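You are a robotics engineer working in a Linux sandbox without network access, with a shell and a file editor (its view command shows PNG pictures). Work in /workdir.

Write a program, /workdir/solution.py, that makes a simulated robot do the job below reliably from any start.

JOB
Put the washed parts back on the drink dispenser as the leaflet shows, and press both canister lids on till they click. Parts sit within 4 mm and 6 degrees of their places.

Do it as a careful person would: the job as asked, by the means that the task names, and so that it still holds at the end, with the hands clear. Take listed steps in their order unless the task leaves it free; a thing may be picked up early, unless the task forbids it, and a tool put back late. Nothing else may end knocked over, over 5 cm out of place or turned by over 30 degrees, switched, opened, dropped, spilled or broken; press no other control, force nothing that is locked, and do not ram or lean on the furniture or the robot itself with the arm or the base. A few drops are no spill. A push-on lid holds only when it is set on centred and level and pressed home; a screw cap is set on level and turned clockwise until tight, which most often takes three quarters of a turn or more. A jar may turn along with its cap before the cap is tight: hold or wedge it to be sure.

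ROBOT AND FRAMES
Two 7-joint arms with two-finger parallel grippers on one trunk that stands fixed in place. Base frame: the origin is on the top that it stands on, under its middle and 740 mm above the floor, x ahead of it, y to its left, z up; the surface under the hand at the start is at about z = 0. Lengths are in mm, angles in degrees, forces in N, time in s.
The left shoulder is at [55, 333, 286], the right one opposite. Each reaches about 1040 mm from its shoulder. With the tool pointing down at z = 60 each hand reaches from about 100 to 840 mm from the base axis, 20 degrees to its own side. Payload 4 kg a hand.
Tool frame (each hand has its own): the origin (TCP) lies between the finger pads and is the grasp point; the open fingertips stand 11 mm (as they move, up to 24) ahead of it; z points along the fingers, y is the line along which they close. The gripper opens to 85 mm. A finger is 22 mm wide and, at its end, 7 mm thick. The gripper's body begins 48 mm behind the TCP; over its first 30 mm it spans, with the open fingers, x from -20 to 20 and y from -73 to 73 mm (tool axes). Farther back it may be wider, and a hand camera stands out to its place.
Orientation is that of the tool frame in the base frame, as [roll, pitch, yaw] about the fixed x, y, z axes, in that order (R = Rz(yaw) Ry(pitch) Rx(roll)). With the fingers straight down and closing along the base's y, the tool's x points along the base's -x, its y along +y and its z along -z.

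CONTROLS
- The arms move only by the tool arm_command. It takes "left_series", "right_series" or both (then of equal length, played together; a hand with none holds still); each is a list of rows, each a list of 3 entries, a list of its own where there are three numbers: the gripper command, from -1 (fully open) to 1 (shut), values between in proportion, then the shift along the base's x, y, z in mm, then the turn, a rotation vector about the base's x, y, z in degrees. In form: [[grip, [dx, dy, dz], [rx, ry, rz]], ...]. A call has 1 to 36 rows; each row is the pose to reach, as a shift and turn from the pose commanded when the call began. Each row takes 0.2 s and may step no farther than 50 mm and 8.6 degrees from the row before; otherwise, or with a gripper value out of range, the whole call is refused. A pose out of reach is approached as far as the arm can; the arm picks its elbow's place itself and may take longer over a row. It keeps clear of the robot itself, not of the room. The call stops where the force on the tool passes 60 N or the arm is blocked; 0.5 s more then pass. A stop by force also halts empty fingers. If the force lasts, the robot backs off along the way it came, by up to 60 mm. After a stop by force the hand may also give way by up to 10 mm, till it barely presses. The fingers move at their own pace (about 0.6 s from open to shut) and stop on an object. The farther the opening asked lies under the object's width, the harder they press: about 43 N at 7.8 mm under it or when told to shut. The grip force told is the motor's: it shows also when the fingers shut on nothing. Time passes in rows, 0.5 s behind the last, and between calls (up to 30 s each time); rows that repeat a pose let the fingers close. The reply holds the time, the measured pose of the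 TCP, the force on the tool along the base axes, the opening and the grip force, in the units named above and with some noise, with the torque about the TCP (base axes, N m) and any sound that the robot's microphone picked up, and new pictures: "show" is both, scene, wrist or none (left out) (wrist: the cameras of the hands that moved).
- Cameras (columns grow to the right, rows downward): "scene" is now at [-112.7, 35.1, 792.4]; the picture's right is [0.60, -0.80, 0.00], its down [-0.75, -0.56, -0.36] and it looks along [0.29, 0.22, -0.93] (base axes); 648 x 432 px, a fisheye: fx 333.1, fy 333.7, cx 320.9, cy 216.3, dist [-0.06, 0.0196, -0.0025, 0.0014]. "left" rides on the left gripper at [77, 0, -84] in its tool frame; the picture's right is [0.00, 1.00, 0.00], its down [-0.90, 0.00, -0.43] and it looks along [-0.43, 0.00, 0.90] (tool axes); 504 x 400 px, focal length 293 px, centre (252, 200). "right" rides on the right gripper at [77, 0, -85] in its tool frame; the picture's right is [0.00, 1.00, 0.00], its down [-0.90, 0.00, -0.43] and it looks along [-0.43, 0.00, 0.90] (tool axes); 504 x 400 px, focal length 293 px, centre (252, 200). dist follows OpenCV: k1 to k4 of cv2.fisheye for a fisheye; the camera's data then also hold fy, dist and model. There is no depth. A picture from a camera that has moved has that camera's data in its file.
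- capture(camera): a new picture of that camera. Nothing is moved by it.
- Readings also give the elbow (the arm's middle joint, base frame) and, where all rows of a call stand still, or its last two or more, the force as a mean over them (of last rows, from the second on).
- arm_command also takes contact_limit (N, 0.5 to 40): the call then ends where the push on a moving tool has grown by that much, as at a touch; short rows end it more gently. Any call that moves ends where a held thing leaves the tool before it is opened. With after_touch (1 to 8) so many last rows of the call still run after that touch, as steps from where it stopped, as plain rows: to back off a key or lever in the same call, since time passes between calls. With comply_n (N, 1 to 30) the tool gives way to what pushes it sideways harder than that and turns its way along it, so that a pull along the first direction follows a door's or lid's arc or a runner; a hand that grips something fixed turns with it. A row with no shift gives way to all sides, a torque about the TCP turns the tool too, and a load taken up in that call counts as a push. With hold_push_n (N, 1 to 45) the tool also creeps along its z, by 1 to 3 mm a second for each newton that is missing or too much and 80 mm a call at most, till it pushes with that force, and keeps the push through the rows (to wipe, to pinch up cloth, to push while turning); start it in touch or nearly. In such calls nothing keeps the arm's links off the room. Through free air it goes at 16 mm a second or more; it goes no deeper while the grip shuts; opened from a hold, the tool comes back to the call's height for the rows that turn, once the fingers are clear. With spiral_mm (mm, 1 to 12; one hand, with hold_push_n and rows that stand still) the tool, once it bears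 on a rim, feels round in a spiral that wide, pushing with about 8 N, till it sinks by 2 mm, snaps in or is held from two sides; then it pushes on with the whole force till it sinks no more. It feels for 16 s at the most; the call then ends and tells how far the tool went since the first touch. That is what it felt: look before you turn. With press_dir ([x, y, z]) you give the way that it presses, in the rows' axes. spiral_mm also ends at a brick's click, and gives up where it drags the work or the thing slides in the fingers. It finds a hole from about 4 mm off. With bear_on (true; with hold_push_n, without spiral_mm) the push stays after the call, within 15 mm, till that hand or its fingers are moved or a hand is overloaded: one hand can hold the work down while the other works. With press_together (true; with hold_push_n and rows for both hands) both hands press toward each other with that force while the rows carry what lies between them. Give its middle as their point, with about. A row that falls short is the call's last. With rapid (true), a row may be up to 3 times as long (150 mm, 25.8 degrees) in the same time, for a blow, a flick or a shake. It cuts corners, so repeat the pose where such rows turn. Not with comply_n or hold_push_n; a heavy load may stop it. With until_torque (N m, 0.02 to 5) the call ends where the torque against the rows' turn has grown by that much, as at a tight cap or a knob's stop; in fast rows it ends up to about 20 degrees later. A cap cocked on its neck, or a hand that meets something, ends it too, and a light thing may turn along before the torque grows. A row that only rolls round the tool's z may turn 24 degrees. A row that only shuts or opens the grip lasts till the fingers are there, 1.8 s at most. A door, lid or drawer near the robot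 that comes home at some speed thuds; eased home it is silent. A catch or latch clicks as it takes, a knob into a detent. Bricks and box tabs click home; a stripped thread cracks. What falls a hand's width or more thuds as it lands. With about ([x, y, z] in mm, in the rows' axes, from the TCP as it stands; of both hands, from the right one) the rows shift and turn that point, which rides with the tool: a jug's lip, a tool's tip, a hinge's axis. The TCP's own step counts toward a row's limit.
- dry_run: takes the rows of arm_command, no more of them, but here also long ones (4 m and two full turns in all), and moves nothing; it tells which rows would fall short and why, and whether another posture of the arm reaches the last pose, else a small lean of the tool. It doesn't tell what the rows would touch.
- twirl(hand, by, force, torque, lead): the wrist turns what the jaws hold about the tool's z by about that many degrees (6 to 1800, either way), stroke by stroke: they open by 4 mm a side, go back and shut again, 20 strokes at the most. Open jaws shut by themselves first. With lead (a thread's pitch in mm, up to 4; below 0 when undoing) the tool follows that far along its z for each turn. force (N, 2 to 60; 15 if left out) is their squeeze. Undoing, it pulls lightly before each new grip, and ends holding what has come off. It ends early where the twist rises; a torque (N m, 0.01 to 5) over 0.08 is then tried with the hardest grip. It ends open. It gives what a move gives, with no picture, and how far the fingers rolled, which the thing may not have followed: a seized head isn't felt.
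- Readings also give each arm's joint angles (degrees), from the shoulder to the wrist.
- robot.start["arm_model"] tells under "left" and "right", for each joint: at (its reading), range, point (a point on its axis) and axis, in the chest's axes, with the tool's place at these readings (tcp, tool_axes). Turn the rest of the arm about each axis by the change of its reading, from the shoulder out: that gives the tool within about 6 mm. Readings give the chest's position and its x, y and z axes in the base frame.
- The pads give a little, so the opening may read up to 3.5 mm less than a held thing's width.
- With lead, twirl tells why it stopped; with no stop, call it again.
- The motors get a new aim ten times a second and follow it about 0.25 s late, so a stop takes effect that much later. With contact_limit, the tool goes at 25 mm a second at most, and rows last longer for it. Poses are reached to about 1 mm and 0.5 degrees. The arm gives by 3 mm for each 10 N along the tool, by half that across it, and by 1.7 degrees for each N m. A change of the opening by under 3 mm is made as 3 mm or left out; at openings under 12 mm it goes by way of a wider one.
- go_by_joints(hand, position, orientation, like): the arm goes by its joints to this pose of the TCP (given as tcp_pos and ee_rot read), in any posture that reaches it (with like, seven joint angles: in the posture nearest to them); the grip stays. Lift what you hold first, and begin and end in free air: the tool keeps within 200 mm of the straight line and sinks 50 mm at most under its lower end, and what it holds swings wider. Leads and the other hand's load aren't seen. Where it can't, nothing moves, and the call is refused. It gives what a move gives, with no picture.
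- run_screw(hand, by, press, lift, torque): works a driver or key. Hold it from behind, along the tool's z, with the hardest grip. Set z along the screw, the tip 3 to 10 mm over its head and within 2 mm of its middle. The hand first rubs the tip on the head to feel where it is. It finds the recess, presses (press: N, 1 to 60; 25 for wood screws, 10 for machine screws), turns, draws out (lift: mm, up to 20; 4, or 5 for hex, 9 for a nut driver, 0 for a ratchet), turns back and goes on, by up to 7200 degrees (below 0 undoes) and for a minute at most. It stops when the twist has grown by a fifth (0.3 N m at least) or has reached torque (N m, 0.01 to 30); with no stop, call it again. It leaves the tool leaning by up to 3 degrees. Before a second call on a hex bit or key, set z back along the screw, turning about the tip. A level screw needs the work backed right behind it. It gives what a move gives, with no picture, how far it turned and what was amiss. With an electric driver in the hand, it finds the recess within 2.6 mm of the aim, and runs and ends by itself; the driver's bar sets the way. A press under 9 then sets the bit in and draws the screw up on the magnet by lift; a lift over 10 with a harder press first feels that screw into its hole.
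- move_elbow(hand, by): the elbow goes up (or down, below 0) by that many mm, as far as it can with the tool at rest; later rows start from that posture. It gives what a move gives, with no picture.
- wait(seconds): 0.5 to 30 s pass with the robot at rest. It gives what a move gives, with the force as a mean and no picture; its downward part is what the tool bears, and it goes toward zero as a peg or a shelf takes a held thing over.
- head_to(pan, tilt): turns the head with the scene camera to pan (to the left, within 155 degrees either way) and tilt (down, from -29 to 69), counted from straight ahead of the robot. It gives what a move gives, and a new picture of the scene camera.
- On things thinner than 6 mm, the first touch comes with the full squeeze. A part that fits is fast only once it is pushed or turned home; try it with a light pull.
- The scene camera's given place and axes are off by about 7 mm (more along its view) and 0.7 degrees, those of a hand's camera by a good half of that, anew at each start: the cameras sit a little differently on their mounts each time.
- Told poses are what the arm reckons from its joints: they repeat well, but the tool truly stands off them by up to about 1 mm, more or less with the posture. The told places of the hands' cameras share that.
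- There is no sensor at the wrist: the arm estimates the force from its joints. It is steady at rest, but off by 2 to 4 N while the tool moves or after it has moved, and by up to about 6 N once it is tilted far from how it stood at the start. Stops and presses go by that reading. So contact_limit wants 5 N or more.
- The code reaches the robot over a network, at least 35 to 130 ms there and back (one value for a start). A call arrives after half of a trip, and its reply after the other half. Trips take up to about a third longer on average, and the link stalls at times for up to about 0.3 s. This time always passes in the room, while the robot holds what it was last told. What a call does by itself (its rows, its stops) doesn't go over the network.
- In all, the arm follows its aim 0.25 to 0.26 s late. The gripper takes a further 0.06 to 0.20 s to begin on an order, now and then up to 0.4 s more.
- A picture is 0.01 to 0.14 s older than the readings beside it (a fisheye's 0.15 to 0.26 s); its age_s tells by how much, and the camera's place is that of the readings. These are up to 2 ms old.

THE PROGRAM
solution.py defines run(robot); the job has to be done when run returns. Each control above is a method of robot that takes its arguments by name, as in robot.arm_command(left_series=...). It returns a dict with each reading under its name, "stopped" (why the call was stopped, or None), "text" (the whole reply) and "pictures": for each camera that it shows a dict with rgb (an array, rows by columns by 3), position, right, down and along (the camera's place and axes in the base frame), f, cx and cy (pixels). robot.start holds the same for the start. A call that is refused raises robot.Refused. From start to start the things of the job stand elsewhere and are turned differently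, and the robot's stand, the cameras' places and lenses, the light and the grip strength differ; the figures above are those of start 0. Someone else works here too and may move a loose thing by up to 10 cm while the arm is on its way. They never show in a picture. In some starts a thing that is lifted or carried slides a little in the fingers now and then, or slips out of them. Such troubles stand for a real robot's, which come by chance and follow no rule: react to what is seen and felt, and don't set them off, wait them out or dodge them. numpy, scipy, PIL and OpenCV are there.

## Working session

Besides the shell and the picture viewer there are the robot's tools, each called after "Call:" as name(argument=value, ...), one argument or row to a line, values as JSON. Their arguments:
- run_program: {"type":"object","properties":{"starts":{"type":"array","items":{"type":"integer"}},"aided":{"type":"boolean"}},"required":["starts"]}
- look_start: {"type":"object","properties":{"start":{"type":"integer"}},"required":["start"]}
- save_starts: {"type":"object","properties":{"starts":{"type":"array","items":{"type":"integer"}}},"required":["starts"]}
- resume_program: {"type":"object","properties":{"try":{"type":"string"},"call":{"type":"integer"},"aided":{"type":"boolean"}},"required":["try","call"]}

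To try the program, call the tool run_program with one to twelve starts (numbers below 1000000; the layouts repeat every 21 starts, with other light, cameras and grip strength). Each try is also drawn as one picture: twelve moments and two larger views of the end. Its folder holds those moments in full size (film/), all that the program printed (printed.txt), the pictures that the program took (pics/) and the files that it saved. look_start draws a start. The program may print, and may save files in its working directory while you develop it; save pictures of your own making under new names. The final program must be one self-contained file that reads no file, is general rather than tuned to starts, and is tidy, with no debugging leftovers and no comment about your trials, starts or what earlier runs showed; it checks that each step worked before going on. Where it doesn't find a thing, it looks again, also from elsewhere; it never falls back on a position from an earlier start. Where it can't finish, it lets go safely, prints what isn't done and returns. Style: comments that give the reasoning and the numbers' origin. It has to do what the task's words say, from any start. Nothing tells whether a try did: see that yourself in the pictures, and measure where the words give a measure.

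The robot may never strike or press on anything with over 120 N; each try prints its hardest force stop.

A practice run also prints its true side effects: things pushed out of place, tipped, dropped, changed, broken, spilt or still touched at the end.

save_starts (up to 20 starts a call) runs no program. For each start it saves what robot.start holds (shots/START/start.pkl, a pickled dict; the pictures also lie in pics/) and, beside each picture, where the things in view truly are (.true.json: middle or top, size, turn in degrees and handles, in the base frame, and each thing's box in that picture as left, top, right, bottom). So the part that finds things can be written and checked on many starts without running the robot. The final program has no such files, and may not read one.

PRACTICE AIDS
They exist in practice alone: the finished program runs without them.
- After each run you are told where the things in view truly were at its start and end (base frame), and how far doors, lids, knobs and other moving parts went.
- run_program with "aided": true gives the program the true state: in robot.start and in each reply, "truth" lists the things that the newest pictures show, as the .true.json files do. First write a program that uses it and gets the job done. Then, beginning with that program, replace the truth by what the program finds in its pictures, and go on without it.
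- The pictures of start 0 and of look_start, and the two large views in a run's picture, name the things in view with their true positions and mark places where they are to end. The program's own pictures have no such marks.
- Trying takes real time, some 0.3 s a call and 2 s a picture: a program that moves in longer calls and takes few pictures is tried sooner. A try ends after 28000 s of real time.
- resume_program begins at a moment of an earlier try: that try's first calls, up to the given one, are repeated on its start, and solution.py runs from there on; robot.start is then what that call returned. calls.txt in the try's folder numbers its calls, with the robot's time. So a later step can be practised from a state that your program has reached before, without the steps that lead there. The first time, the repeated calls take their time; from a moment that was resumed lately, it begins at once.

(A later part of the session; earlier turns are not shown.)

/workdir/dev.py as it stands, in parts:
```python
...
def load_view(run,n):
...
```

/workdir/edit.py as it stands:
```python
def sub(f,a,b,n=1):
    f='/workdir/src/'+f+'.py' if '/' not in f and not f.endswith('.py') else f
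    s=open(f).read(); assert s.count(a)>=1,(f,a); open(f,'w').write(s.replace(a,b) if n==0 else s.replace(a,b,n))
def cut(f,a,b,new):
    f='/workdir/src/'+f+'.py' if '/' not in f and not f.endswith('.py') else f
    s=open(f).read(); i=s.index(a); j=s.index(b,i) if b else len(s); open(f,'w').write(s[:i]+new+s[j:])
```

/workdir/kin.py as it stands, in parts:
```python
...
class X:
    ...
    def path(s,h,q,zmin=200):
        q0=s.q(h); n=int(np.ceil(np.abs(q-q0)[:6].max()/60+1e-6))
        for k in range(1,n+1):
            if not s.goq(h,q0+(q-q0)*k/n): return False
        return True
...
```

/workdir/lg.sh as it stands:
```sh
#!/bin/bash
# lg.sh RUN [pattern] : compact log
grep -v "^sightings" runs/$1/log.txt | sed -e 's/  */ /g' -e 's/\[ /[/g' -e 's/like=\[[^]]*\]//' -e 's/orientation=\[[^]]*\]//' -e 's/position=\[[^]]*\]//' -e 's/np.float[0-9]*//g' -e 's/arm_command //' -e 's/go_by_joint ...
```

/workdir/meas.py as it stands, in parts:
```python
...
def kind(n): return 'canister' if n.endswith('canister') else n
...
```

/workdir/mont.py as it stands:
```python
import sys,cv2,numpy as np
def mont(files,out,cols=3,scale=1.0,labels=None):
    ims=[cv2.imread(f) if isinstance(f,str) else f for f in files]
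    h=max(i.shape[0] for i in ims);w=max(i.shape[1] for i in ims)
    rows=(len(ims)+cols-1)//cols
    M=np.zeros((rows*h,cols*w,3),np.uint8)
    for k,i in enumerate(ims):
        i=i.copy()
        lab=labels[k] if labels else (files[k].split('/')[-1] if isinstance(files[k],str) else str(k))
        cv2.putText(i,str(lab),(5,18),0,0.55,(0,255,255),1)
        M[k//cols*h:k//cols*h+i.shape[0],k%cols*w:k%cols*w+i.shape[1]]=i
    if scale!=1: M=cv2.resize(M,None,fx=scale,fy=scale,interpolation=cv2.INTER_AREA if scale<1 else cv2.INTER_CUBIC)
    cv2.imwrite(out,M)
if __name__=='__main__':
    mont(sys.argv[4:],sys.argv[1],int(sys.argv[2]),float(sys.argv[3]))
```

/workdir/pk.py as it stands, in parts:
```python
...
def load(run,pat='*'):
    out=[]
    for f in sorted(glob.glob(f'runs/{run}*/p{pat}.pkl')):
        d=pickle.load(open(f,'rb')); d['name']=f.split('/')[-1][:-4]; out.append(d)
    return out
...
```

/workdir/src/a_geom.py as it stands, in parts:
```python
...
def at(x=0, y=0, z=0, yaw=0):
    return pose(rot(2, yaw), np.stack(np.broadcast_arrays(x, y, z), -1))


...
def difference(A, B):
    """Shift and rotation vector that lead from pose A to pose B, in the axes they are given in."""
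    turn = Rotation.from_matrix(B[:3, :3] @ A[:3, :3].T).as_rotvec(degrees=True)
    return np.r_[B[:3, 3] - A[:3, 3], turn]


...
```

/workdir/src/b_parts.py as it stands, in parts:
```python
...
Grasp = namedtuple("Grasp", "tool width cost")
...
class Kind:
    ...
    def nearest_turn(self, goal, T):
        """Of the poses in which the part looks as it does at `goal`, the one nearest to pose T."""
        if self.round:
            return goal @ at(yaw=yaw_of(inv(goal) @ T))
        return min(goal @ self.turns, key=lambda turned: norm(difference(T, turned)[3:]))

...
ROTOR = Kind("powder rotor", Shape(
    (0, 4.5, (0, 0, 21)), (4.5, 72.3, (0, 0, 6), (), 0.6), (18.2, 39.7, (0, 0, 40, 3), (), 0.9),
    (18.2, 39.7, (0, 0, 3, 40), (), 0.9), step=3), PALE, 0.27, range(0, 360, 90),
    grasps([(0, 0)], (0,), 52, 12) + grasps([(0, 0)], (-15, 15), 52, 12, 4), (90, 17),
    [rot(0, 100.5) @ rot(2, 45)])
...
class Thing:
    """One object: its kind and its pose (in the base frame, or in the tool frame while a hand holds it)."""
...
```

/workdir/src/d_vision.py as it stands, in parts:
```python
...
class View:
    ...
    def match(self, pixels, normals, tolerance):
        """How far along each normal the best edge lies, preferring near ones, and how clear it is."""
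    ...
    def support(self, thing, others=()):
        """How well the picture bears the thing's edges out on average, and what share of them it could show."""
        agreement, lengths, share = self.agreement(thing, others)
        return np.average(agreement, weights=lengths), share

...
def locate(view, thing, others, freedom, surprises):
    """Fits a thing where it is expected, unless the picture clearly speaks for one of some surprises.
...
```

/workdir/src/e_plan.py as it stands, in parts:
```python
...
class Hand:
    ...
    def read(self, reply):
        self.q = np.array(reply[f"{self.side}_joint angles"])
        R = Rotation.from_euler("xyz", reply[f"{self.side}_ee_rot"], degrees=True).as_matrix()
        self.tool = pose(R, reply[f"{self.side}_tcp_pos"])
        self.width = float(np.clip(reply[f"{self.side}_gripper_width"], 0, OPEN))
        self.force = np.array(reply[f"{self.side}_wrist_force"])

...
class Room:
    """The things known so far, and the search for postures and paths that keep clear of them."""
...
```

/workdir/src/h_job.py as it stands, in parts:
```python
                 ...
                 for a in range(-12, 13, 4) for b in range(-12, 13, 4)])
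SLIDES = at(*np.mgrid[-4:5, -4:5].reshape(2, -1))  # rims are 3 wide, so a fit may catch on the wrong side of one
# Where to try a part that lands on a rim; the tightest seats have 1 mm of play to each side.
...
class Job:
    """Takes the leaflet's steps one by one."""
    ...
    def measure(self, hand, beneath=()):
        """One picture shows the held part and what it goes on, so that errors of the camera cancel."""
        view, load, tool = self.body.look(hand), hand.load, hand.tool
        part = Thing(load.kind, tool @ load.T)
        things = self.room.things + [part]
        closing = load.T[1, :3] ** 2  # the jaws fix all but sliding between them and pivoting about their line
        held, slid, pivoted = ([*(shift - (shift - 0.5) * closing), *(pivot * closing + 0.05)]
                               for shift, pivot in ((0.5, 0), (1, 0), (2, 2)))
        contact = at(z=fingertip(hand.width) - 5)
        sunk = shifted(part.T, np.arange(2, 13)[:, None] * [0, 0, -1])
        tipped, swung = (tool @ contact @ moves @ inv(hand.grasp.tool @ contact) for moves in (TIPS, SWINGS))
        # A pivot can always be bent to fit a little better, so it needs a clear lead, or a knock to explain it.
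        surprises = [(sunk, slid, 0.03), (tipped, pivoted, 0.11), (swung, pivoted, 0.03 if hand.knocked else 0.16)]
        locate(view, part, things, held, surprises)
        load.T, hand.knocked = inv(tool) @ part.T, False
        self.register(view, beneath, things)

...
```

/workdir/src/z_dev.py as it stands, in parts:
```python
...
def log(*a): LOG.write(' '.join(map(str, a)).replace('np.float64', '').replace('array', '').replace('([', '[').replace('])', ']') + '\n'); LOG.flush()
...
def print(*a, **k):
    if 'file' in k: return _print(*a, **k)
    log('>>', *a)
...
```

```bash
cd /workdir && ./lg.sh 026_start45 | grep -A75 "PLAN.*rotor" | cut -c1-210 | head -130
```

```text
PLAN 0.4s ('left', 'powder rotor', 24, [0. , 0. , 76.5], [0.0, 0.0, -1.0], [-81.2, 53.3, 0. , 65.4, -0. , 61.3, 64.6], [-49.4, 26.4, 0. , 83.5, -0. , 70.1, -40.5])
 #254 528s J left    -> [295.9 793.1 340. ] q [-63. 29. 0. 62. 0. 89. 65.] w 64.0 F [0.7 -1.2 0.1] 
 #255 530s J left    -> [156.8 935.1 196. ] q [-81. 46. 1. 56. -0. 77. 65.] w 64.0 F [-0.1 -0.5 -0.4] 
 #256 531s left 4 rows to 0.34 [0. 0. 0.] [0. 0. 0.] -> [155.9 935.6 196.3] q [-81. 47. 1. 56. -0. 77. 65.] w 27.9 F [0.3 -0.1 -0.2] 
 #257 531s capture camera=left 
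 view 92 left [230.8 954.9 281.2]
refresh 0.2s True powder rotor [155.6 935.8 -0. ] [0.5, 1.0] ([-0.4, -0.2, -0. , -1.9], 0)
 #258 534s left 9 rows to 0.34 [-0.3 0.2 -95.8] [-0.2 -0.2 -1.5] cl=8 -> [155.4 935.8 100.9] q [-81. 52. 0. 64. -0. 64. 66.] w 27.9 F [-1.1 -0.9 2. ] 
 #259 534s capture camera=left 
 view 93 left [230.4 953.5 186. ]
>> below ((0.5249699282788373), (1.0)) [0.3 -0.2 -0. -0. 0. 0.6]
 #260 535s left 2 rows to 0.34 [0.5 -0.2 -24.4] [0.1 0.1 0.6] cl=8 -> [156.2 935.7 76.5] q [-81. 53. 0. 65. -1. 62. 66.] w 27.9 F [0. -1. 2.2] 
 #261 536s capture camera=left 
 view 94 left [231. 954.1 161.6]
>> below ((0.5025065571866842), (0.9540229885057471)) [0. 0.4 -0. -0. 0. 0.1]
 #262 537s left 4 rows to 1.00 [0. 0. 0.] [0. 0. 0.] -> [156. 935.7 76.4] q [-81. 53. 0. 65. -1. 61. 66.] w 12.1 F [0.1 -1. 2.3] 
 #263 539s left 10 rows to 1.00 [-0. 0.3 120.1] [0.1 0.1 0.2] -> [155.9 935.7 196.1] q [-81. 47. 1. 56. -1. 78. 66.] w 12.1 F [-0.1 -0.6 -0.5] 
 #264 544s J left    -> [296.6 793.3 339.7] q [-62. 29. 2. 62. -1. 89. -40.] w 12.1 F [-1. 1.2 -0.5] 
 #265 545s J left    -> [374.7 695. 360.1] q [-50. 24. -2. 67. 1. 90. -41.] w 12.1 F [-1. 1.5 0.5] 
 #266 546s capture camera=left 
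 view 95 left [377.3 772.3 445. ]
measure 1.0s in hand [0.2 -0. 76.1] [0. -0. 179.9] err ([-0.5, -0.1, 0. , -0.8], 0) ('dispenser', [-1.1, -0.3, -0. , -0.1]) ('canister', [-1. , 0.3, -0. , -0. ])
 #267 548s left 3 rows to 1.00 [-0.8 0. -24. ] [0.2 -0.2 -0.2] cl=8 -> [373.9 695.5 335.8] q [-50. 24. -2. 71. 1. 85. -41.] w 12.1 F [-0.5 0.1 2.3] 
 #268 548s capture camera=left 
 view 96 left [376.7 772.3 421.1]
measure 0.9s in hand [0.3 -0. 75.9] [0. -0. 179.9] err ([0.1, -0. , 0.9, -1.3], 0) ('dispenser', [-1.7, -0.4, -0. , -0.2]) ('canister', [-1.1, 0.1, -0. , -0. ])
 #269 550s left 2 rows to 1.00 [-0.1 -0.7 0.1] [-0.1 0.1 0.3] cl=8 -> [373.3 694.6 336.3] q [-50. 23. -2. 72. 1. 85. -41.] w 12.1 F [0. 0.2 2.1] 
 #270 550s capture camera=left 
 view 97 left [376. 771.3 421.7]
measure 0.9s in hand [0.5 -0. 75.7] [0. -0. 179.9] err ([-0.4, 0.3, 0.6, -1.3], 0) ('dispenser', [-1.6, -0.3, -0. , -0.2]) ('canister', [-1. , 0.2, -0. , -0. ])
 #271 552s left 2 rows to 1.00 [0.7 0.1 -0.6] [-0.2 0.2 0.3] cl=8 -> [375.2 694.9 335.9] q [-50. 24. -2. 71. 1. 86. -41.] w 12.1 F [-1.3 0.3 1.1] 
 #272 552s capture camera=left 
 view 98 left [377.6 772.4 420.6]
measure 0.9s in hand [0.5 -0. 75.6] [0. -0. 179.9] err ([0.1, 0. , 0.3, -0.8], 0) ('dispenser', [-1.3, -0.3, -0. , -0.2]) ('canister', [-0.7, 0.2, -0. , -0. ])
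 #273 553s left 2 rows to 1.00 [-1. -0.2 -0.3] [0.3 -0.1 -0.2] cl=8 -> [373.5 694.7 335.8] q [-50. 23. -2. 72. 1. 85. -41.] w 12.1 F [-0.2 -0.4 0. ] 
 #274 556s left 6 rows to 1.00 [0.7 -0. -73.2] [-0.2 0.2 -0.2] cl=8 -> [374.4 694.5 262.2] q [-50. 26. -1. 82. 0. 73. -41.] w 12.1 F [0.1 -0.8 1.8] 
 #275 557s capture camera=left 
 view 99 left [377.4 771.6 347.2]
measure 0.8s in hand [0.6 0.1 75.6] [0. -0. 179.9] err ([-0.8, 0.9, 0.6, -1.2], 0) ('dispenser', [-0.7, -0. , -0. , -0.1]) ('canister', [-0.7, 0.3, -0. , -0.1])
 #276 559s left 7 rows to 1.00 [-0.1 0.3 -19.6] [0.1 -0.1 0.1] cl=8 -> [375.1 695.1 246.3] q [-50. 26. -1. 84. 0. 70. -41.] w 12.1 F [-1.2 -1.3 6.4] 
 #277 561s left 1 rows to 1.00 [0.8 0.3 3.7] [0. 0. 0.] -> [375.1 695.2 246.4] q [-50. 26. -1. 84. 0. 70. -41.] w 12.1 F [-0.6 -0.5 1.5] 
 #278 561s capture camera=left 
 view 100 left [377.9 772.3 331.4]
measure 0.9s in hand [0.6 0.1 75.7] [0. -0. 179.9] err ([0. , 0.7, 0.7, -1.2], 0) ('dispenser', [-0.3, -0. , -0. , -0. ]) ('canister', [-0.6, 0.5, -0. , -0. ])
>> powder rotor peck 0 0 short [0.7 0.3 0.7 -0.1 0. -0.2]
 #279 563s left 4 rows to 0.57 [0. 0. 0.] [0. 0. 0.] -> [375.1 695.2 246.3] q [-50. 26. -1. 84. 0. 70. -41.] w 18.5 F [-0.6 -0.5 1.1] 
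 #280 564s left 10 rows to 0.57 [0. 0. 114.] [0. 0. 0.] -> [375.2 695.4 360.6] q [-49. 24. 0. 67. 0. 90. -40.] w 18.5 F [0.8 0.2 -0.7] 
 #281 565s capture camera=left 
 view 101 left [378. 772.4 445.7]
>> sits support 0.5188796047841493 0.6111111111111112
>> sits [-0.1 -0.3 0. -0. -0. 0.2] 2.2780051267545787e-07
PLAN 0.2s ('left', 'powder rotor', 30, [2.8, 0. , 78.3], [-0.21, 0.0, -0.98], [-61.3, 64.8, 0. , 40.7, 11.5, 69.6, -67.6], [-33.6, 13.5, 0. , 103.8, 12. , 56.6, -62.4])
 #282 567s J left    -> [351.6 981.7 198.2] q [-61. 62. 3. 25. 8. 88. -63.] w 18.5 F [0.5 -0.1 1.4] 
 #283 568s left 4 rows to 0.34 [0. 0. 0.] [0. 0. 0.] -> [351.7 981.6 198.2] q [-61. 62. 3. 26. 8. 88. -63.] w 28.4 F [0.2 0. 1.2] 
 #284 568s capture camera=left 
 view 102 left [320.7 1030.5 297.4]
refresh 0.1s True powder rotor [350.3 983.4 -0. ] [0.52, 1.0] ([-0.7, -0.6, -0. , 0.3], 0)
 #285 571s left 9 rows to 0.34 [0.2 -0.5 -95.9] [0.1 -0.2 0. ] cl=8 -> [352.2 980.9 102. ] q [-61. 63. 1. 40. 10. 72. -67.] w 28.4 F [1.7 0.5 2. ] 
 #286 572s capture camera=left 
 view 103 left [320.6 1028.9 201.4]
>> below ((0.538486644521033), (1.0)) [0.1 0.3 -0. -0. -0. -0. ]
 #287 573s left 2 rows to 0.34 [-0.2 0.5 -23.7] [-0.3 0.1 -0.1] cl=8 -> [351.9 981.1 78. ] q [-61. 65. 2. 41. 10. 70. -67.] w 28.4 F [0.2 0.7 0.6] 
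 #288 573s capture camera=left 
 view 104 left [320.9 1030. 177.2]
>> below ((0.5166423066260406), (0.9085714285714286)) [0.1 0. -0. -0. -0. 0.2]
 #289 574s left 4 rows to 1.00 [0. 0. 0.] [0. 0. 0.] -> [352. 981.2 78.3] q [-61. 65. 2. 41. 10. 70. -67.] w 12.1 F [0.4 0.6 0.6] 
 #290 576s left 10 rows to 1.00 [0.2 0.2 120. ] [0.1 -0.2 0.2] -> [352.5 981.4 198.1] q [-61. 62. 2. 26. 8. 88. -64.] w 12.1 F [-0.3 -0.7 -0.6] 
 #291 578s J left    -> [394.8 798.9 349.9] q [-52. 36. 1. 48. 4. 93. -61.] w 12.1 F [0.3 0.5 0.7] 
 #292 579s J left    -> [350. 590.7 440.2] q [-42. 11. -0. 70. 0. 99. -58.] w 11.7 F [-0.9 0.6 -0.3] 
 #293 581s J left    -> [375.5 602.2 362.1] q [-36. 9. -3. 88. 11. 77. -59.] w 11.7 F [-1.4 -0.3 2.2] 
 #294 581s capture camera=left 
 view 105 left [377.9 660. 461.3]
measure 1.0s in hand [3. 0. 78.] [-0. 0. 168.] err ([-0.5, 0.2, 0.1, -11.8], 1) ('dispenser', [-1., 0., -0., -0.]) ('canister', [-0.4, 0.6, -0. , 0.1])
 #295 583s left 3 rows to 1.00 [0.2 0.5 -24.1] [-0. 0. -0.1] cl=8 -> [375.6 602.5 337.7] q [-36. 10. -3. 91. 11. 73. -59.] w 11.7 F [0. -0.1 1.4] 
 #296 584s capture camera=left 
 view 106 left [378.6 660.5 436.8]
measure 1.0s in hand [3. 0. 77.7] [-0. 0. 168.] err ([-0.5, 0.4, 0. , -11.3], 1) ('dispenser', [-1.1, 0.2, -0. , -0.1]) ('canister', [-0.3, 0.6, -0. , 0.1])
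 #297 587s left 6 rows to 1.00 [0.1 0.1 -73. ] [0.1 -0.1 0.3] cl=8 -> [375.3 603.3 265. ] q [-35. 13. -2. 101. 12. 60. -62.] w 11.7 F [0.5 0.2 1.8] 
 #298 588s capture camera=left 
 view 107 left [377.8 661.3 364.1]
measure 0.8s in hand [3. 0.1 77.7] [0. 0. 168.] err ([0.1, 0.2, 0.3, -11.8], 1) ('dispenser', [-0.3, 0.1, -0. , -0.1]) ('canister', [-0.1, 0.6, -0. , 0.1])
 #299 589s left 2 rows to 1.00 [0.7 -0.7 -0.3] [0.1 -0.1 -0.1] cl=8 -> [376.1 602.7 265.5] q [-35. 13. -2. 101. 12. 60. -62.] w 11.7 F [0. 0.2 1.3] 
 #300 590s capture camera=left 
 view 108 left [378.6 660.5 364.7]
measure 0.9s in hand [3. -0. 77.6] [0. 0. 168.] err ([0. , 0.7, 0.9, -11.8], 1) ('dispenser', [-0.4, 0.3, -0. , -0.1]) ('canister', [-0.2, 0.7, -0. , 0.1])
 #301 591s left 2 rows to 1.00 [-0.4 -0. -0.9] [-0. -0.1 -0.1] cl=8 -> [375.8 602.4 264.3] q [-35. 12. -2. 102. 12. 59. -63.] w 11.7 F [-0.9 -0.3 1.4] 
 #302 592s capture camera=left 
 view 109 left [377.8 659.5 363.9]
measure 0.9s in hand [3. 0.1 77.6] [0. 0. 168.] err ([-0.1, 0.9, 0.7, -11.7], 1) ('dispenser', [-0.7, 0.1, -0. , -0.1]) ('canister', [-0.5, 0.5, -0. , 0.1])
 #303 594s left 7 rows to 1.00 [-0.1 0.1 -19.7] [-0.4 0.2 -0.1] cl=8 -> [375.7 602.1 247.7] q [-35. 14. -2. 104. 12. 57. -63.] w 11.7 F [-1.5 -1.2 7. ] 
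 #304 595s left 1 rows to 1.00 [0. -0.4 3.1] [0. 0. 0.] -> [375.8 602.1 247.8] q [-35. 14. -2. 104. 12. 57. -63.] w 11.7 F [-0.8 -1. 3.7] 
 #305 596s capture camera=left 
 view 110 left [378.7 660.1 346.9]
measure 0.9s in hand [2.8 -0.5 89.4] [0. -0. 168.] err ([0.3, -0.3, -11.6, -11.3], 1) ('dispenser', [-0.3, 0. , -0. , -0.1]) ('canister', [-0.1, 0.6, -0. , 0.1])
>> powder rotor peck 0 0 short [0.4 -0.8 -11.6 -0.1 0. -0.4]
 #306 599s left 10 rows to 1.00 [-0.6 0. 114.5] [0.1 -0. 0.3] -> [374.9 601.6 361.6] q [-35. 9. -1. 88. 10. 77. -59.] w 11.7 F [0. -0.5 -1.6] 
 #307 608s J left    -> [376.5 608.3 373.7] q [-48. 21. -2. 69. -8. 98. 136.] w 11.7 F [-1.9 0. 0.3] 
 #308 609s capture camera=left 
 view 111 left [374.3 550.2 472.7]
measure 1.4s in hand [4.1 0. 76. ] [0. 0. 167.6] err ([-0.6, -1. , 2.7, -13.8], 0) ('dispenser', [-0.7, 0.2, -0. , -0.1]) ('canister', [-1. , 0.2, -0. , -0. ])
 #309 610s left 1 rows to 1.00 [-0.1 0.1 -0.3] [-0.2 -0.1 -0.1] -> [376.3 608.5 373.4] q [-49. 21. -2. 69. -8. 98. 136.] w 11.7 F [-1.1 -0.8 1.8] 
 #310 611s J left    -> [375.2 609.1 359.5] q [-49. 22. -2. 71. -8. 96. 137.] w 11.7 F [-1.9 -0.7 1.1] 
 #311 612s capture camera=left 
 view 112 left [372.8 552.2 459.2]
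measure 0.9s in hand [4. 0. 76.] [0. 0. 167.6] err ([-0.8, -1.1, 3.6, -13.8], 1) ('dispenser', [-0.8, -0.1, -0. , -0. ]) ('canister', [-1. , -0.2, -0. , -0.1])
 #312 614s left 3 rows to 1.00 [-0.2 -0.3 -23.5] [0.1 -0. -0.3] cl=8 -> [375.1 608.8 335.8] q [-49. 22. -2. 75. -8. 92. 138.] w 11.7 F [-1.9 0.4 3.3] 
 #313 615s capture camera=left 
 view 113 left [372.2 551.9 435.5]
measure 1.0s in hand [4. 0. 75.8] [0. 0. 167.6] err ([0.1, -1.4, 3. , -14.3], 1) ('dispenser', [-0.5, 0.4, -0. , 0. ]) ('canister', [-0.7, 0.1, -0. , -0.1])
 #314 619s left 6 rows to 1.00 [0.1 0.3 -73. ] [0.1 -0. 0.2] cl=8 -> [374.4 609.4 263.2] q [-48. 24. 0. 86. -8. 80. 140.] w 11.7 F [-1.8 -0.2 2.2] 
 #315 619s capture camera=left 
 view 114 left [371.8 551.4 362.3]
measure 0.9s in hand [4. -0.1 75.9] [0. 0. 167.6] err ([-0.9, -1. , 3.3, -14.3], 0) ('dispenser', [-0.9, 0.3, -0. , 0.1]) ('canister', [-0.9, 0.1, -0. , -0.2])
 #316 621s left 2 rows to 1.00 [0.8 -0.3 -0.3] [-0.5 -0.2 0.1] cl=8 -> [375.4 608.9 263.4] q [-48. 24. 0. 85. -8. 80. 140.] w 11.7 F [-1.8 -0.4 1.1] 
 #317 621s capture camera=left 
 view 115 left [373. 552.1 363.2]
measure 1.0s in hand [4. -0.1 75.9] [0. -0. 167.6] err ([-0.7, -1.5, 3.5, -13.8], 1) ('dispenser', [-0.8, 0.2, -0. , 0.2]) ('canister', [-0.6, -0. , -0. , -0.2])
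 #318 624s left 7 rows to 1.00 [0.1 0.1 -20.5] [0.2 0. -0.4] cl=8 -> [375.5 609.2 249.1] q [-48. 25. -0. 87. -8. 78. 140.] w 11.7 F [-2.6 -1.5 3. ] stopped in row 7 (left hand): the force on the tool changed by
 #319 625s capture camera=left 
 view 116 left [372.6 552.3 348.8]
measure 0.9s in hand [4. -0.2 75.9] [0. -0. 167.6] err ([-0.8, -1. , 3.2, -14.3], 1) ('dispenser', [-0.7, 0.2, -0. , 0.2]) ('canister', [-0.7, 0.1, -0. , -0.2])
>> powder rotor peck 0 0 short [-0. 0.1 3.2 -0.1 -0. -0.1]
 #320 627s left 2 rows to 1.00 [0. -0.1 4. ] [0.1 0. 0.1] -> [375.4 608.8 253. ] q [-48. 24. -0. 87. -8. 78. 140.] w 11.7 F [-1. -1.1 -0.9] 
 #321 629s left 4 rows to 1.00 [0.1 0.3 -10.1] [-0.3 0.3 0.1] cl=8 -> [375.4 608.9 249.1] q [-48. 24. -0. 87. -8. 77. 140.] w 11.7 F [-1.9 -0.5 1.4] stopped in row 4 (left hand): the force on the tool changed b
 #322 629s capture camera=left 
 view 117 left [372.2 551.3 348.4]
measure 0.9s in hand [4. -0.2 75.9] [0. -0. 167.6] err ([-0.5, -0.8, 3.2, -14.3], 1) ('dispenser', [-0.4, 0.2, -0. , -0. ]) ('canister', [-0.9, -0. , -0. , -0.2])
--
PLAN 0.2s ('left', 'powder rotor', 32, [-2.8, 0. , 78.3], [0.21, 0.0, -0.98], [-15.2, 38.7, 0. , 99.3, 13.8, 49. , 50.4], [-47.6, 24.4, 0. , 87.6, -8.3, 77. , -40. ])
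 #342 672s left 4 rows to 0.58 [0. 0. 0.] [0. 0. 0.] -> [470.3 499.8 195.3] q [-15. 28. 2. 92. 9. 66. -123.] w 18.5 F [0.6 0.1 -1.3] 
```

```bash
cd /workdir && python3 - <<'EOF'
import glob,re
for f in sorted(glob.glob('runs/02[2-6]*/log.txt')):
    L=open(f).read().split('\n'); out=[]; last=None; plan=None; w=[]
    for i,l in enumerate(L):
        if l.startswith('PLAN'): plan=l; w=[]
        m=re.search(r' w ([\d.]+) F',l)
        if m and 11<float(m[1])<13: w.append(float(m[1]))
        if l.startswith('measure'): last=l
        if 'powder rotor peck' in l:
            m=re.search(r'in hand \[(.*?)\] \[(.*?)\] err \(\[(.*?)\]',last)
            if m: out.append(f"yaw {m[2].split()[0]:>5} tilt {m[2].split()[2]:>6} err {m[3].split(',')[3]:>6} w {w[0]}-{w[-1]} |")
    print(f[5:16],*out[:3])
EOF
./lg.sh 026_start45 | grep -A130 "PLAN.*rotor" | tail -62 | cut -c1-200
```

```text
022_start21 yaw    0. tilt  177.7 err   -0.3 w 12.0-12.0 | yaw   -0. tilt -179.5 err    0.1 w 12.0-12.0 |
022_start23 yaw    0. tilt  -180. err   -0.4 w 12.0-12.0 | yaw   -0. tilt  179.9 err   -0.4 w 12.0-12.0 |
022_start24 yaw   -0. tilt -179.9 err    0.1 w 12.0-12.0 | yaw   -0. tilt  168.1 err    0.2 w 12.0-12.0 |
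022_start28
022_start31 yaw    0. tilt  177.8 err    0.5 w 12.0-12.0 | yaw    0. tilt   180. err   -1.  w 12.0-12.0 |
022_start32 yaw    0. tilt  179.9 err   -7.4 w 12.0-12.0 | yaw   15. tilt  146.1 err   -0.2 w 11.5-11.5 | yaw    0. tilt  176.2 err    0.4 w 12.0-12.0 |
022_start34
022_start37 yaw   -0. tilt   180. err    0.4 w 12.0-12.0 | yaw  -15. tilt -169.8 err   -0.1 w 11.6-11.6 | yaw  -15. tilt -169.8 err   -0.1 w 11.6-11.6 |
024_start22
024_start25 yaw   -0. tilt  -180. err    0.6 w 12.2-12.2 | yaw   -0. tilt  156.1 err    0.7 w 12.2-12.2 | yaw    0. tilt   180. err   -0.3 w 12.2-12.2 |
024_start26 yaw   -0. tilt -179.8 err    0.3 w 12.0-12.0 | yaw   -0. tilt   180. err    0.1 w 12.0-12.0 |
024_start27
024_start28 yaw   -0. tilt  179.9 err    0.2 w 12.1-12.1 | yaw   -0. tilt   168. err    4.8 w 12.1-12.1 |
024_start29 yaw    0. tilt  179.8 err   -0.4 w 12.0-12.0 | yaw    0. tilt -179.9 err   -1.1 w 12.0-12.0 |
024_start30 yaw   -0. tilt  179.9 err    0.1 w 12.0-12.0 | yaw    0. tilt  179.9 err   -1.  w 12.0-12.0 |
024_start34 yaw    0. tilt  179.7 err    0.  w 12.0-12.0 | yaw    0. tilt -179.6 err    0.1 w 12.0-12.0 |
025_start22 yaw   -0. tilt -179.8 err    9.6 w 11.9-11.5 | yaw    0. tilt -179.6 err    0.2 w 11.9-11.9 |
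025_start27 yaw   -0. tilt  -180. err   -0.  w 11.9-11.9 | yaw   -0. tilt  167.8 err    1.  w 11.9-11.9 |
025_start33 yaw    0. tilt  179.8 err   -0.3 w 12.1-12.1 | yaw    0. tilt  179.9 err   -0.1 w 12.1-12.1 |
025_start35
025_start36 yaw    0. tilt   180. err   -0.5 w 12.0-12.0 | yaw    0. tilt -167.8 err    0.2 w 12.0-12.0 |
025_start38 yaw    0. tilt  179.9 err   -0.5 w 12.0-12.0 | yaw   -0. tilt -179.9 err   -0.4 w 12.0-12.0 |
025_start39 yaw    0. tilt   180. err   -0.4 w 12.1-12.1 | yaw   -0. tilt  179.9 err    1.2 w 12.1-12.1 |
025_start43 yaw   -0. tilt  -180. err   -0.  w 12.1-12.1 | yaw    0. tilt -176.4 err   -8.2 w 12.1-12.1 |
026_start35 yaw   -0. tilt -179.8 err    7.5 w 12.0-12.0 | yaw    0. tilt  179.6 err    0.1 w 12.0-12.0 |
026_start40 yaw   -0. tilt -179.9 err   -0.6 w 12.1-12.1 | yaw   -0. tilt  167.9 err   -0.1 w 12.1-12.1 |
026_start41 yaw   -0. tilt  179.9 err    0.1 w 12.0-12.0 | yaw    0. tilt   180. err    0.1 w 12.0-12.0 |
026_start42
026_start44 yaw   -0. tilt  179.9 err    0.4 w 12.0-12.0 | yaw    0. tilt  179.6 err   -0.6 w 12.0-12.0 |
026_start45 yaw    0. tilt  179.9 err   -1.2 w 12.1-12.1 | yaw    0. tilt   168. err  -11.3 w 12.1-11.7 | yaw    0. tilt  167.6 err  -14.3 w 12.1-11.7 |
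026_start46 yaw   -0. tilt  179.8 err    0.7 w 12.1-12.1 | yaw   -0. tilt  156.1 err   -0.2 w 12.1-12.1 | yaw    0. tilt   180. err    0.  w 12.1-12.1 |
026_start47 yaw   -0. tilt  179.7 err   -0.5 w 12.0-12.0 | yaw   -0. tilt -179.9 err    0.2 w 12.0-12.0 |
 #390 736s capture camera=left 
 view 139 left [436.7 135.1 113.5]
>> below ((0.7568801769832617), (1.0)) [0. 0.1 -0. -0. 0. -0. ]
 #391 738s left 4 rows to 1.00 [0. 0. 0.] [0. 0. 0.] -> [485.7 194.4 28.4] q [16. 41. -2. 106. 3. 33. 107.] w 58.1 F [0.1 -0.2 0.9] 
 #392 740s left 10 rows to 1.00 [0.1 0.5 120.2] [-0.3 0.2 -0. ] -> [485.3 195.2 149.4] q [15. 29. -4. 100. 2. 51. 108.] w 58.1 F [-1. -0.3 -1.7] 
 #393 743s J left    -> [424.3 470.2 339.6] q [-18. 11. 4. 88. -1. 81. 50.] w 58.1 F [-0.4 -1.5 0. ] 
 #394 746s J left    -> [375.1 695.9 312.7] q [-49. 24. 0. 75. 0. 81. 49.] w 58.1 F [-0.1 -1.4 -0.1] 
 #395 747s capture camera=left 
 view 140 left [452.4 693.2 397.6]
measure 1.0s in hand [-0. -0.7 35.1] [-90. -0. -179.6] err ([-0.4, -0. , -0.4, -0. ], 0) ('dispenser', [-0.9, -0.1, -0. , -0. ]) ('canister', [-0.5, 0.4, -0. , -0.1])
 #396 749s left 3 rows to 1.00 [0.1 -0.6 -17.6] [-0.1 0.3 -0.1] cl=8 -> [374.9 694.9 294.6] q [-49. 25. 0. 77. -0. 79. 50.] w 58.1 F [-1.5 -0.7 0.7] 
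 #397 749s capture camera=left 
 view 141 left [452.6 692.7 379.1]
measure 0.9s in hand [-0. -0.5 34.9] [-90. -0. -179.6] err ([-0.6, -0.3, -0.3, -0.1], 0) ('dispenser', [-0.9, -0.1, -0. , -0. ]) ('canister', [-0.5, 0.1, -0. , -0.1])
 #398 753s left 5 rows to 1.00 [0.2 0.2 -14.7] [0.3 -0. -0. ] cl=8 -> [374.9 694.9 284.2] q [-49. 25. 0. 79. 0. 76. 49.] w 58.1 F [-0.6 -0.3 2.8] stopped in row 5 (left hand): the force on the tool ch
 #399 753s capture camera=left 
 view 142 left [452.3 692.2 368.9]
measure 1.0s in hand [-0.1 -0.8 35.1] [-90. -0. -179.6] err ([-0.8, -0. , 0.1, -0.1], 0) ('dispenser', [-0.9, -0.2, -0. , -0.1]) ('canister', [-0.5, -0. , -0. , -0.1])
>> canister lid peck 0 0 short [-0.5 0. 1.1 0. -0.2 0. ]
 #400 755s left 4 rows to -0.51 [0. 0. 0.] [0. 0. 0.] -> [374.9 695. 284.2] q [-49. 25. 0. 79. 0. 76. 49.] w 64.0 F [-0.6 0. 1.8] 
 #401 756s left 3 rows to -0.51 [0. 0. 36.] [0. 0. 0.] -> [374.6 694.8 319.7] q [-49. 24. 0. 74. -0. 82. 50.] w 64.0 F [-1. 0. 0.] 
 #402 756s capture camera=left 
 view 143 left [451.9 692. 404.6]
>> sits support 0.7428058372644194 1.0
>> sits [-0.4 -0.9 0. 0. -0. -0. ] 2.5464160273713787e-06
 #403 758s left 4 rows to 1.00 [0. 0. 0.] [0. 0. 0.] -> [374.6 694.8 319.2] q [-49. 24. 0. 74. -0. 82. 50.] w 0.0 F [-1. -0.1 0.1] 
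 #404 759s left 3 rows to 1.00 [-0.8 0.3 -27. ] [-0. 0. -0.1] cl=8 -> [374.2 695.3 292.6] q [-49. 25. 0. 78. -0. 78. 50.] w 0.0 F [-1.7 0.5 1.6] 
 #405 763s left 12 rows to 1.00 [0. 0. 0.] [0. 0. 0.] hold_push_n=32 press_dir=[0 0 -1] -> [374.2 696. 290.7] q [-49. 24. 1. 79. 0. 76. 50.] w 0.0 F [-4.1 -2.8 32. ] heard: snap
>> pressed [-4.1 -2.8 32. ] 1
 #406 765s left 2 rows to 1.00 [0. 0. 35.] [0. 0. 0.] -> [373.9 695.5 307.2] q [-49. 24. 1. 76. -0. 80. 50.] w 0.0 F [-1.8 -0.2 -1.2] 
 #407 765s left 1 rows to 1.00 [0.7 -0.7 12.5] [0. 0. -0.1] -> [375. 695.2 319.5] q [-49. 24. 1. 74. -0. 82. 50.] w 0.0 F [-1.7 0.5 -1.2] 
PLAN 0.2s ('left', 'canister lid', 34, [-0. , -3.5, 31.4], [0.0, 0.41, -0.91], [62.6, 36.9, 0. , 131.8, -13.5, 34.9, -6.5], [-31.9, 31.3, 0. , 74. , 12.5, 95.3, 30.8])
 #408 767s J right    -> [485.7 -32. 340.2] q [34. 29. -1. 61. 1. 89. 138.] w 85.1 F [-1. 0.1 0.7] 
 #409 768s J left    -> [458.5 397.4 247.3] q [-12. 22. 0. 91. -3. 75. 28.] w 0.0 F [0.2 1.1 0.5] 
 #410 770s J left    -> [324.4 170.3 190.5] q [24. 20. -1. 108. -5. 67. 7.] w 0.0 F [0. 0.5 0.2] 
 #411 771s J left    -> [111.8 136.6 151. ] q [61. 18. -2. 126. -8. 60. -14.] w 0.0 F [0.2 0.1 -0.4] 
 #412 772s left 4 rows to -0.74 [0. 0. 0.] [0. 0. 0.] -> [112. 136.6 151. ] q [61. 18. -2. 126. -8. 60. -14.] w 74.4 F [0.2 0.1 -0.4] 
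 #413 773s capture camera=left 
 view 144 left [186.7 62.6 197.1]
refresh 0.1s True canister lid [110.6 138.7 -0. ] [0.83, 1.0] ([-0.4, -0.3, -0. , -0.1], 0)
 #414 775s left 9 rows to -0.74 [1.1 -0.3 -95.6] [-0. -0.1 -0.7] cl=8 -> [112.9 137.4 55.7] q [60. 33. -3. 131. -9. 39. -11.] w 74.4 F [0.7 0. 1.2] 
 #415 775s capture camera=left 
 view 145 left [186.4 62.6 102.3]
>> below ((0.6669687458832859), (1.0)) [-0.1 0.7 -0. -0. -0. 0. ]
 #416 776s left 2 rows to -0.74 [0.1 -0.4 -24.3] [0.1 0.1 0. ] cl=8 -> [113. 136.6 31.1] q [60. 37. -4. 131. -10. 35. -10.] w 74.4 F [0.4 1. 1.4] 
 #417 777s capture camera=left 
 view 146 left [186.7 61.6 77.2]
>> below ((0.525628831281284), (1.0)) [0. -0.1 -0. -0. 0. -0.1]
 #418 778s left 4 rows to 1.00 [0. 0. 0.] [0. 0. 0.] -> [113. 136.6 31.3] q [60. 37. -4. 131. -10. 35. -10.] w 58.1 F [0.3 0.9 1.5] 
 #419 780s left 10 rows to 1.00 [0.1 0.3 120.1] [-0. -0.1 0. ] -> [113.5 136.8 151.7] q [61. 18. -2. 126. -8. 60. -14.] w 58.1 F [-1.3 0. -1. ] 
 #420 782s J right    -> [545.3 -144.6 339.9] q [20. 29. -2. 61. 1. 90. 137.] w 85.1 F [-1.3 0.5 0. ] 
 #421 783s J left    -> [220. 82.9 183.2] q [52. 17. -1. 114. -4. 62. -14.] w 0.0 F [-0.8 1.1 -1.1] stopped (left hand): the held thing left the tool; the commanded pose is now the measured one heard:
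 #422 784s wait seconds=0.5 
>> the canister lid slipped out
 #423 784s capture camera=left 
 view 147 left [292.6 24.3 247.6]
 #424 786s J left    -> [349.8 69.3 314.9] q [43. 12. 2. 92. -0. 77. 0.] w 0.0 F [-0.5 -1. 0.5] 
 #425 787s left 4 rows to -1.00 [0. 0. 0.] [0. 0. 0.] -> [349.7 69.3 314.8] q [43. 12. 2. 92. -0. 76. 0.] w 84.7 F [-0.8 -0.4 0.6] 
 #426 788s capture camera=left 
 view 148 left [405.6 15.9 399.7]
fallen 4.3s 0.34 ([207.9, 74.1, -0. ], [-0.0, 0.0, 1.0], ([-0.1, 0.1, -0. , 0.2], 0))
PLAN 0.2s ('left', 'canister lid', 26, [0. , 0. , 28.6], [0.0, 0.0, -1.0], [59.7, 31.7, 0. , 134.6, 0. , 13.6, -58.9], [-41.3, 16.7, 0. , 92.4, 0. , 70.9, 41.4])
```

```bash
cd /workdir && cat > /tmp/e6.py <<'EOF'
import sys; sys.path.insert(0,'/workdir')
from edit import *
sub('h_job','''SLIDES = at(''','''SPINS = at(yaw=np.arange(-44, 45, 2))
SLIDES = at(''')
sub('h_job','''        locate(view, part, things, held, surprises)
''','''        if part.kind is ROTOR:  # its round stem may roll between the jaws
            surprises.append((part.T @ SPINS, [*slid[:5], 3], 0.03))
        locate(view, part, things, held, surprises)
''')
EOF
cat > /tmp/t43.py <<'EOF'
import sys; sys.path.insert(0,'/workdir')
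import dev
from dev import *
from multiprocessing import Pool
name=sys.argv[1]
def tp(t):
    T=at(*t['centre'][:2],t.get('foot_top_z',[0])[0],t['yaw']); return T@at(0,27) if 'canister' in t['name'] and 'lid' not in t['name'] else T
def one(run):
    L=open(f'runs/{run}/log.txt').read().split('\n'); out=[]; n=None; carry=None
    for l in L:
        m=re.match(r'\s*view (\d+)',l)
        if m: n=int(m[1])
        if l.startswith('PLAN'): carry=None
        if l.startswith('measure'):
            v=load_view(run,n)
            if not v.held or v.held.kind.name!=name: continue
            d=pickle.load(open(f'runs/{run}/v{n:03d}.pkl','rb'))
            j=Job.__new__(Job); j.room=Room(); j.room.things=v.things; j.room.dispenser=v.things[0]
            j.body=type('B',(),dict(look=staticmethod(lambda h:v)))
            h=type('H',(),{})(); h.tool=v.tool; h.width=v.width; h.grasp=Grasp(*d['grasp']); h.knocked=False
            h.load=Thing(v.held.kind,inv(v.tool)@v.held.T if carry is None else carry)
            j.measure(h); carry=h.load.T; T=v.tool@carry
            c=[t for t in v.truth if t['name']==name]
            if not c: continue
            t=min(c,key=lambda t:norm(tp(t)[:3,3]-T[:3,3])); 
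            if norm(tp(t)[:3,3]-T[:3,3])>30: continue
            e=difference(h.load.kind.nearest_turn(tp(t),T),T); e0=difference(h.load.kind.nearest_turn(tp(t),v.held.T),v.held.T)
            out.append((run,n,e,t['tilt'],v.support(Thing(h.load.kind,T),v.things),re.search(r'err \(\[(.*?)\]',l)))
            out[-1]=out[-1][:5]+(out[-1][5] and out[-1][5][1],)
    return out
with Pool(2) as p: R=sum(p.map(one,[os.path.basename(d) for a in sys.argv[2:] for d in sorted(glob.glob(f'runs/{a}*'))]),[])
E=np.array([r[2] for r in R]); print(len(R),'90/99%',np.percentile(np.abs(E),[50,90,99],axis=0))
for run,n,e,tilt,s,old in R:
    if abs(e[5])>3 or norm(e[:3])>2.8 or norm(e[3:5])>tilt+3 or old and abs(float(old.split(',')[3]))>4: print(run,n,e,tilt,np.array(s).round(2).tolist(),'old',old)
EOF
python3 /tmp/e6.py && nproc && time python3 /tmp/t43.py "powder rotor" 022 024 025 026
```

```text
2
323 90/99% [[0.4 0.4 0.6 0.1 0.1 0.3]
 [1.  1.4 2.  0.5 0.4 1. ]
 [2.2 2.7 3.9 3.4 3.6 1.3]]
022_start21 107 [-0.6  2.4  1.8  2.6  0.   0.5] 2 [0.47, 0.18] old -0.7,  0.2,  1.1,  0.5
022_start21 108 [-0.6  2.3  2.   2.5  0.1 -0.3] 2 [0.0, 0.0] old -0.7,  0.1,  1.4, -0.3
022_start23 82 [ 0.5  0.8  3.8 -0.5  0.2 -0.7] 1 [0.54, 0.78] old  0.3, -1.3, -0.8, -0.7
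022_start23 83 [ 0.9  0.4  4.4 -0.4 -0.3 -0.7] 0 [0.57, 0.78] old  0.9, -1.6, -0.2, -0.7
022_start23 84 [ 1.   0.8  3.9 -0.5  0.1 -0.4] 0 [0.53, 0.2] old  1. , -1.1, -0.5, -0.4
022_start23 85 [ 1.6  0.9  3.8 -0.5  0.  -0.4] 0 [0.0, 0.0] old  1.6, -1.1, -0.5, -0.4
022_start31 93 [ 0.1 -2.8  1.5 -2.4  0.2  0.5] 2 [0.0, 0.0] old  0.2, -1. ,  1.4,  0.5
022_start32 118 [ 0.3  1.6  1.   0.   0.  -0.4] 0 [0.49, 0.8] old  0.4,  1.4, -0.3, -7.3
022_start32 119 [-0.5  1.5  1.5  0.   0.  -0.4] 0 [0.5, 0.8] old -0.4,  1.3,  0.1, -7.3
022_start32 120 [ 0.4  1.1  1.4  0.   0.  -0.4] 0 [0.5, 0.8] old  0.5,  0.8, -0.1, -7.3
022_start32 121 [-0.8  1.2  1.6 -0.   0.  -0.9] 0 [0.41, 0.23] old -0.7,  0.9,  0.1, -7.8
022_start32 122 [-0.1  2.   1.3 -0.   0.  -0.5] 0 [0.0, 0.0] old -0. ,  1.7, -0.1, -7.4
022_start32 130 [-0.4 -1.  -2.9 -0.4 -0.4 -0.2] 1 [0.38, 0.56] old -0.5, -1.1, -1.9, -0.2
022_start32 139 [-1.  -2.6  1.5 -3.4  0.2  0.4] 3 [0.45, 0.2] old -0.9, -0.3,  2.6,  0.4
022_start32 141 [-0.3 -3.2  1.  -3.4 -0.2 -5.9] 2 [0.44, 0.07] old  0.2, -0.3,  2.2,  0.3
022_start37 118 [-1.2  7.1  1.6  5.9  1.7 -0.5] 0 [0.46, 0.07] old -1.6,  8.4,  1.5, -0.5
022_start37 119 [-0.8  2.1  4.2  6.7  1.5 -0.4] 6 [0.46, 0.91] old -1.2,  2.5,  4.6, -0.4
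022_start37 120 [ 0.9 -1.8  3.1 -1.2 -1.  -0.5] 2 [0.46, 0.91] old  0.5, -1.4,  3.4, -0.5
022_start37 121 [ 0.8 -2.   3.4 -0.8 -1.  -0.1] 2 [0.49, 0.9] old  0.4, -1.6,  3.6, -0.1
022_start37 122 [ 0.8 -2.2  2.5 -0.8 -1.  -0.2] 2 [0.56, 0.25] old  0.2, -1.7,  2.8, -0.2
022_start37 123 [ 1.6 -2.   3.2 -0.8 -1.1 -0.6] 2 [0.51, 0.25] old  1. , -1.4,  3.4, -0.6
022_start37 124 [ 1.8 -2.   2.8 -0.8 -1.  -0.1] 2 [0.0, 0.0] old  1.2, -1.4,  2.9, -0.1
022_start37 125 [ 1.4 -2.7  2.8 -0.8 -0.9 -0.1] 2 [0.0, 0.0] old  0.8, -2.1,  2.9, -0.1
022_start37 126 [ 1.2 -2.2  3.3 -1.3 -1.1 -0.1] 3 [0.0, 0.0] old  0.6, -1.7,  3.2, -0.1
022_start37 127 [ 1.8 -2.4  2.8 -0.8 -0.8 -0.6] 2 [0.0, 0.0] old  1.1, -2. ,  2.6, -0.6
022_start37 128 [ 1.3 -2.3  2.9 -0.6 -1.2 -0.2] 2 [0.0, 0.0] old  0.6, -2. ,  2.7, -0.1
022_start37 129 [ 1.2 -2.2  2.8 -0.9 -0.8 -0.2] 2 [0.0, 0.0] old  0.4, -1.9,  2.6, -0.2
022_start37 130 [ 1.6 -2.7  2.6 -0.9 -1.3 -0.1] 2 [0.0, 0.0] old  0.7, -2.3,  2.4, -0. 
024_start28 123 [ 0.1 -0.2  0.1  0.1 -0.2  0.6] 1 [0.51, 0.77] old  0.1, -0.3, -0.4,  5.4
024_start28 124 [ 0.   0.2  0.7  0.1 -0.1  0.1] 1 [0.41, 0.41] old -0. ,  0.1,  0.2,  4.9
024_start28 125 [ 0.  -0.1  0.5 -0.2  0.1  0. ] 0 [0.27, 0.27] old -0.2, -0.1, -0. ,  4.8
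025_start22 97 [-0.5 -0.5  0.3  0.   0.   1.1] 0 [0.5, 0.18] old -0.7, -0.2,  0.2,  9.6
025_start22 98 [-0.3 -0.3  0.1  0.   0.   1.1] 0 [0.48, 0.17] old -0.5,  0. , -0.1,  9.6
025_start22 99 [-0.1  0.1  0.3 -0.1  0.   1.1] 0 [0.0, 0.0] old -0.3,  0.4,  0.2,  9.6
025_start43 111 [ 0.3  0.9  1.2  0.1 -0.2 -0.9] 0 [0.41, 0.82] old -0.5,  0.7,  0.2, -8. 
025_start43 112 [ 0.5  0.4  1.3 -0.   0.3 -0.9] 0 [0.43, 0.82] old -0.2,  0.2,  0.3, -8. 
025_start43 113 [ 0.9  0.2  0.7 -0.1  0.  -1.2] 0 [0.42, 0.23] old  5.7,  0.1, -0.9, -8.3
025_start43 114 [ 4.2  0.2  3.8  0.1 -6.  -0.6] 6 [0.47, 0.81] old  5.4,  0.1, -1.3, -7.8
025_start43 115 [ 2.2 -0.2  2.3  0.1 -4.  -1. ] 4 [0.48, 0.81] old  3.3, -0.5, -2.9, -8.2
025_start43 116 [ 3.  -0.1  2.9  0.  -3.6 -1. ] 3 [0.39, 0.17] old  4.1, -0.2, -2.2, -8.2
025_start43 117 [ 2.4  0.5  2.4  0.  -3.6 -1. ] 3 [0.0, 0.0] old  3.6,  0.4, -2.7, -8.2
026_start35 94 [0.  0.6 0.9 0.1 0.1 1. ] 0 [0.53, 0.79] old -0.1,  0.1, -0. ,  7.1
026_start35 95 [ 0.1  0.5  0.7  0.2 -0.1  0.9] 0 [0.53, 0.79] old -0. ,  0.1, -0.2,  7. 
026_start35 96 [-0.4  0.2  1.2  0.2 -0.   0.9] 0 [0.47, 0.2] old -0.7, -0.3,  0.5,  7. 
026_start35 97 [-0.1  0.2  1.  -0.2 -0.2  1.4] 0 [0.0, 0.0] old -0.5, -0.5,  0.3,  7.5
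026_start45 105 [-0.6  0.4  1.   0.  -0.  -1. ] 1 [0.55, 0.72] old  -0.5,   0.2,   0.1, -11.8
026_start45 106 [-0.6  0.6  0.8 -0.1  0.1 -0.5] 1 [0.58, 0.71] old  -0.5,   0.4,   0. , -11.3
026_start45 107 [ 0.2  0.5  1.1 -0.1  0.1 -1. ] 1 [0.42, 0.4] old   0.1,   0.2,   0.3, -11.8
026_start45 108 [ 0.1  1.1  1.5  0.   0.1 -1. ] 1 [0.4, 0.43] old   0. ,   0.7,   0.9, -11.8
026_start45 109 [ 0.1  1.3  1.4  0.4 -0.2 -0.9] 1 [0.37, 0.42] old  -0.1,   0.9,   0.7, -11.7
026_start45 110 [-0.2  0.4  0.9 -0.1  0.  -0.5] 1 [0.33, 0.31] old   0.3,  -0.3, -11.6, -11.3
026_start45 111 [-0.5 -0.9  1.8  0.2  0.1  0.5] 0 [0.51, 0.7] old  -0.6,  -1. ,   2.7, -13.8
026_start45 112 [-0.7 -1.   2.7 -0.5 -0.   0.5] 1 [0.54, 0.71] old  -0.8,  -1.1,   3.6, -13.8
026_start45 113 [ 0.1 -1.4  2.  -0.5 -0.  -0. ] 1 [0.53, 0.7] old   0.1,  -1.4,   3. , -14.3
026_start45 114 [-0.8 -1.   2.4  0.1  0.2 -0. ] 0 [0.48, 0.43] old  -0.9,  -1. ,   3.3, -14.3
026_start45 115 [-0.5 -1.4  2.6 -0.6 -0.   0.5] 1 [0.5, 0.4] old  -0.7,  -1.5,   3.5, -13.8
026_start45 116 [-0.4 -1.   2.2 -0.5  0.  -0. ] 1 [0.43, 0.33] old  -0.8,  -1. ,   3.2, -14.3
026_start45 117 [-0.3 -0.7  2.2 -0.1 -0.2  0. ] 1 [0.43, 0.33] old  -0.5,  -0.8,   3.2, -14.3
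026_start45 118 [-0.  -1.3  2.2 -0.5  0.2  0.1] 1 [0.38, 0.27] old  -0.5,  -1.4,   3.2, -14.2
026_start45 119 [ 0.4 -0.4  2.2 -0.  -0.2  0. ] 1 [0.36, 0.34] old   0.6,  -8.8,   3.2, -14.3
026_start45 120 [-2.1  2.4  4.3  4.7  4.4  0.4] 6 [0.33, 0.71] old  -2.8,   3.2,  -0.4, -13.9
026_start45 121 [ 0.4  0.1  0.7 -0.9 -1.2  0.1] 1 [0.42, 0.71] old   0.4,  -0.1,  -2.2, -14.2
026_start45 122 [-0.1  0.3 -0.3 -0.6 -0.6  0.6] 0 [0.5, 0.71] old  -0. ,   0.1,  -3.2, -13.7
026_start45 123 [ 0.5 -0.7  0.5 -1.3 -0.9  0.6] 1 [0.48, 0.71] old   0.6,  -0.9,  -2.5, -13.7
real	1m10.003s
user	1m55.544s
sys	0m1.644s
```

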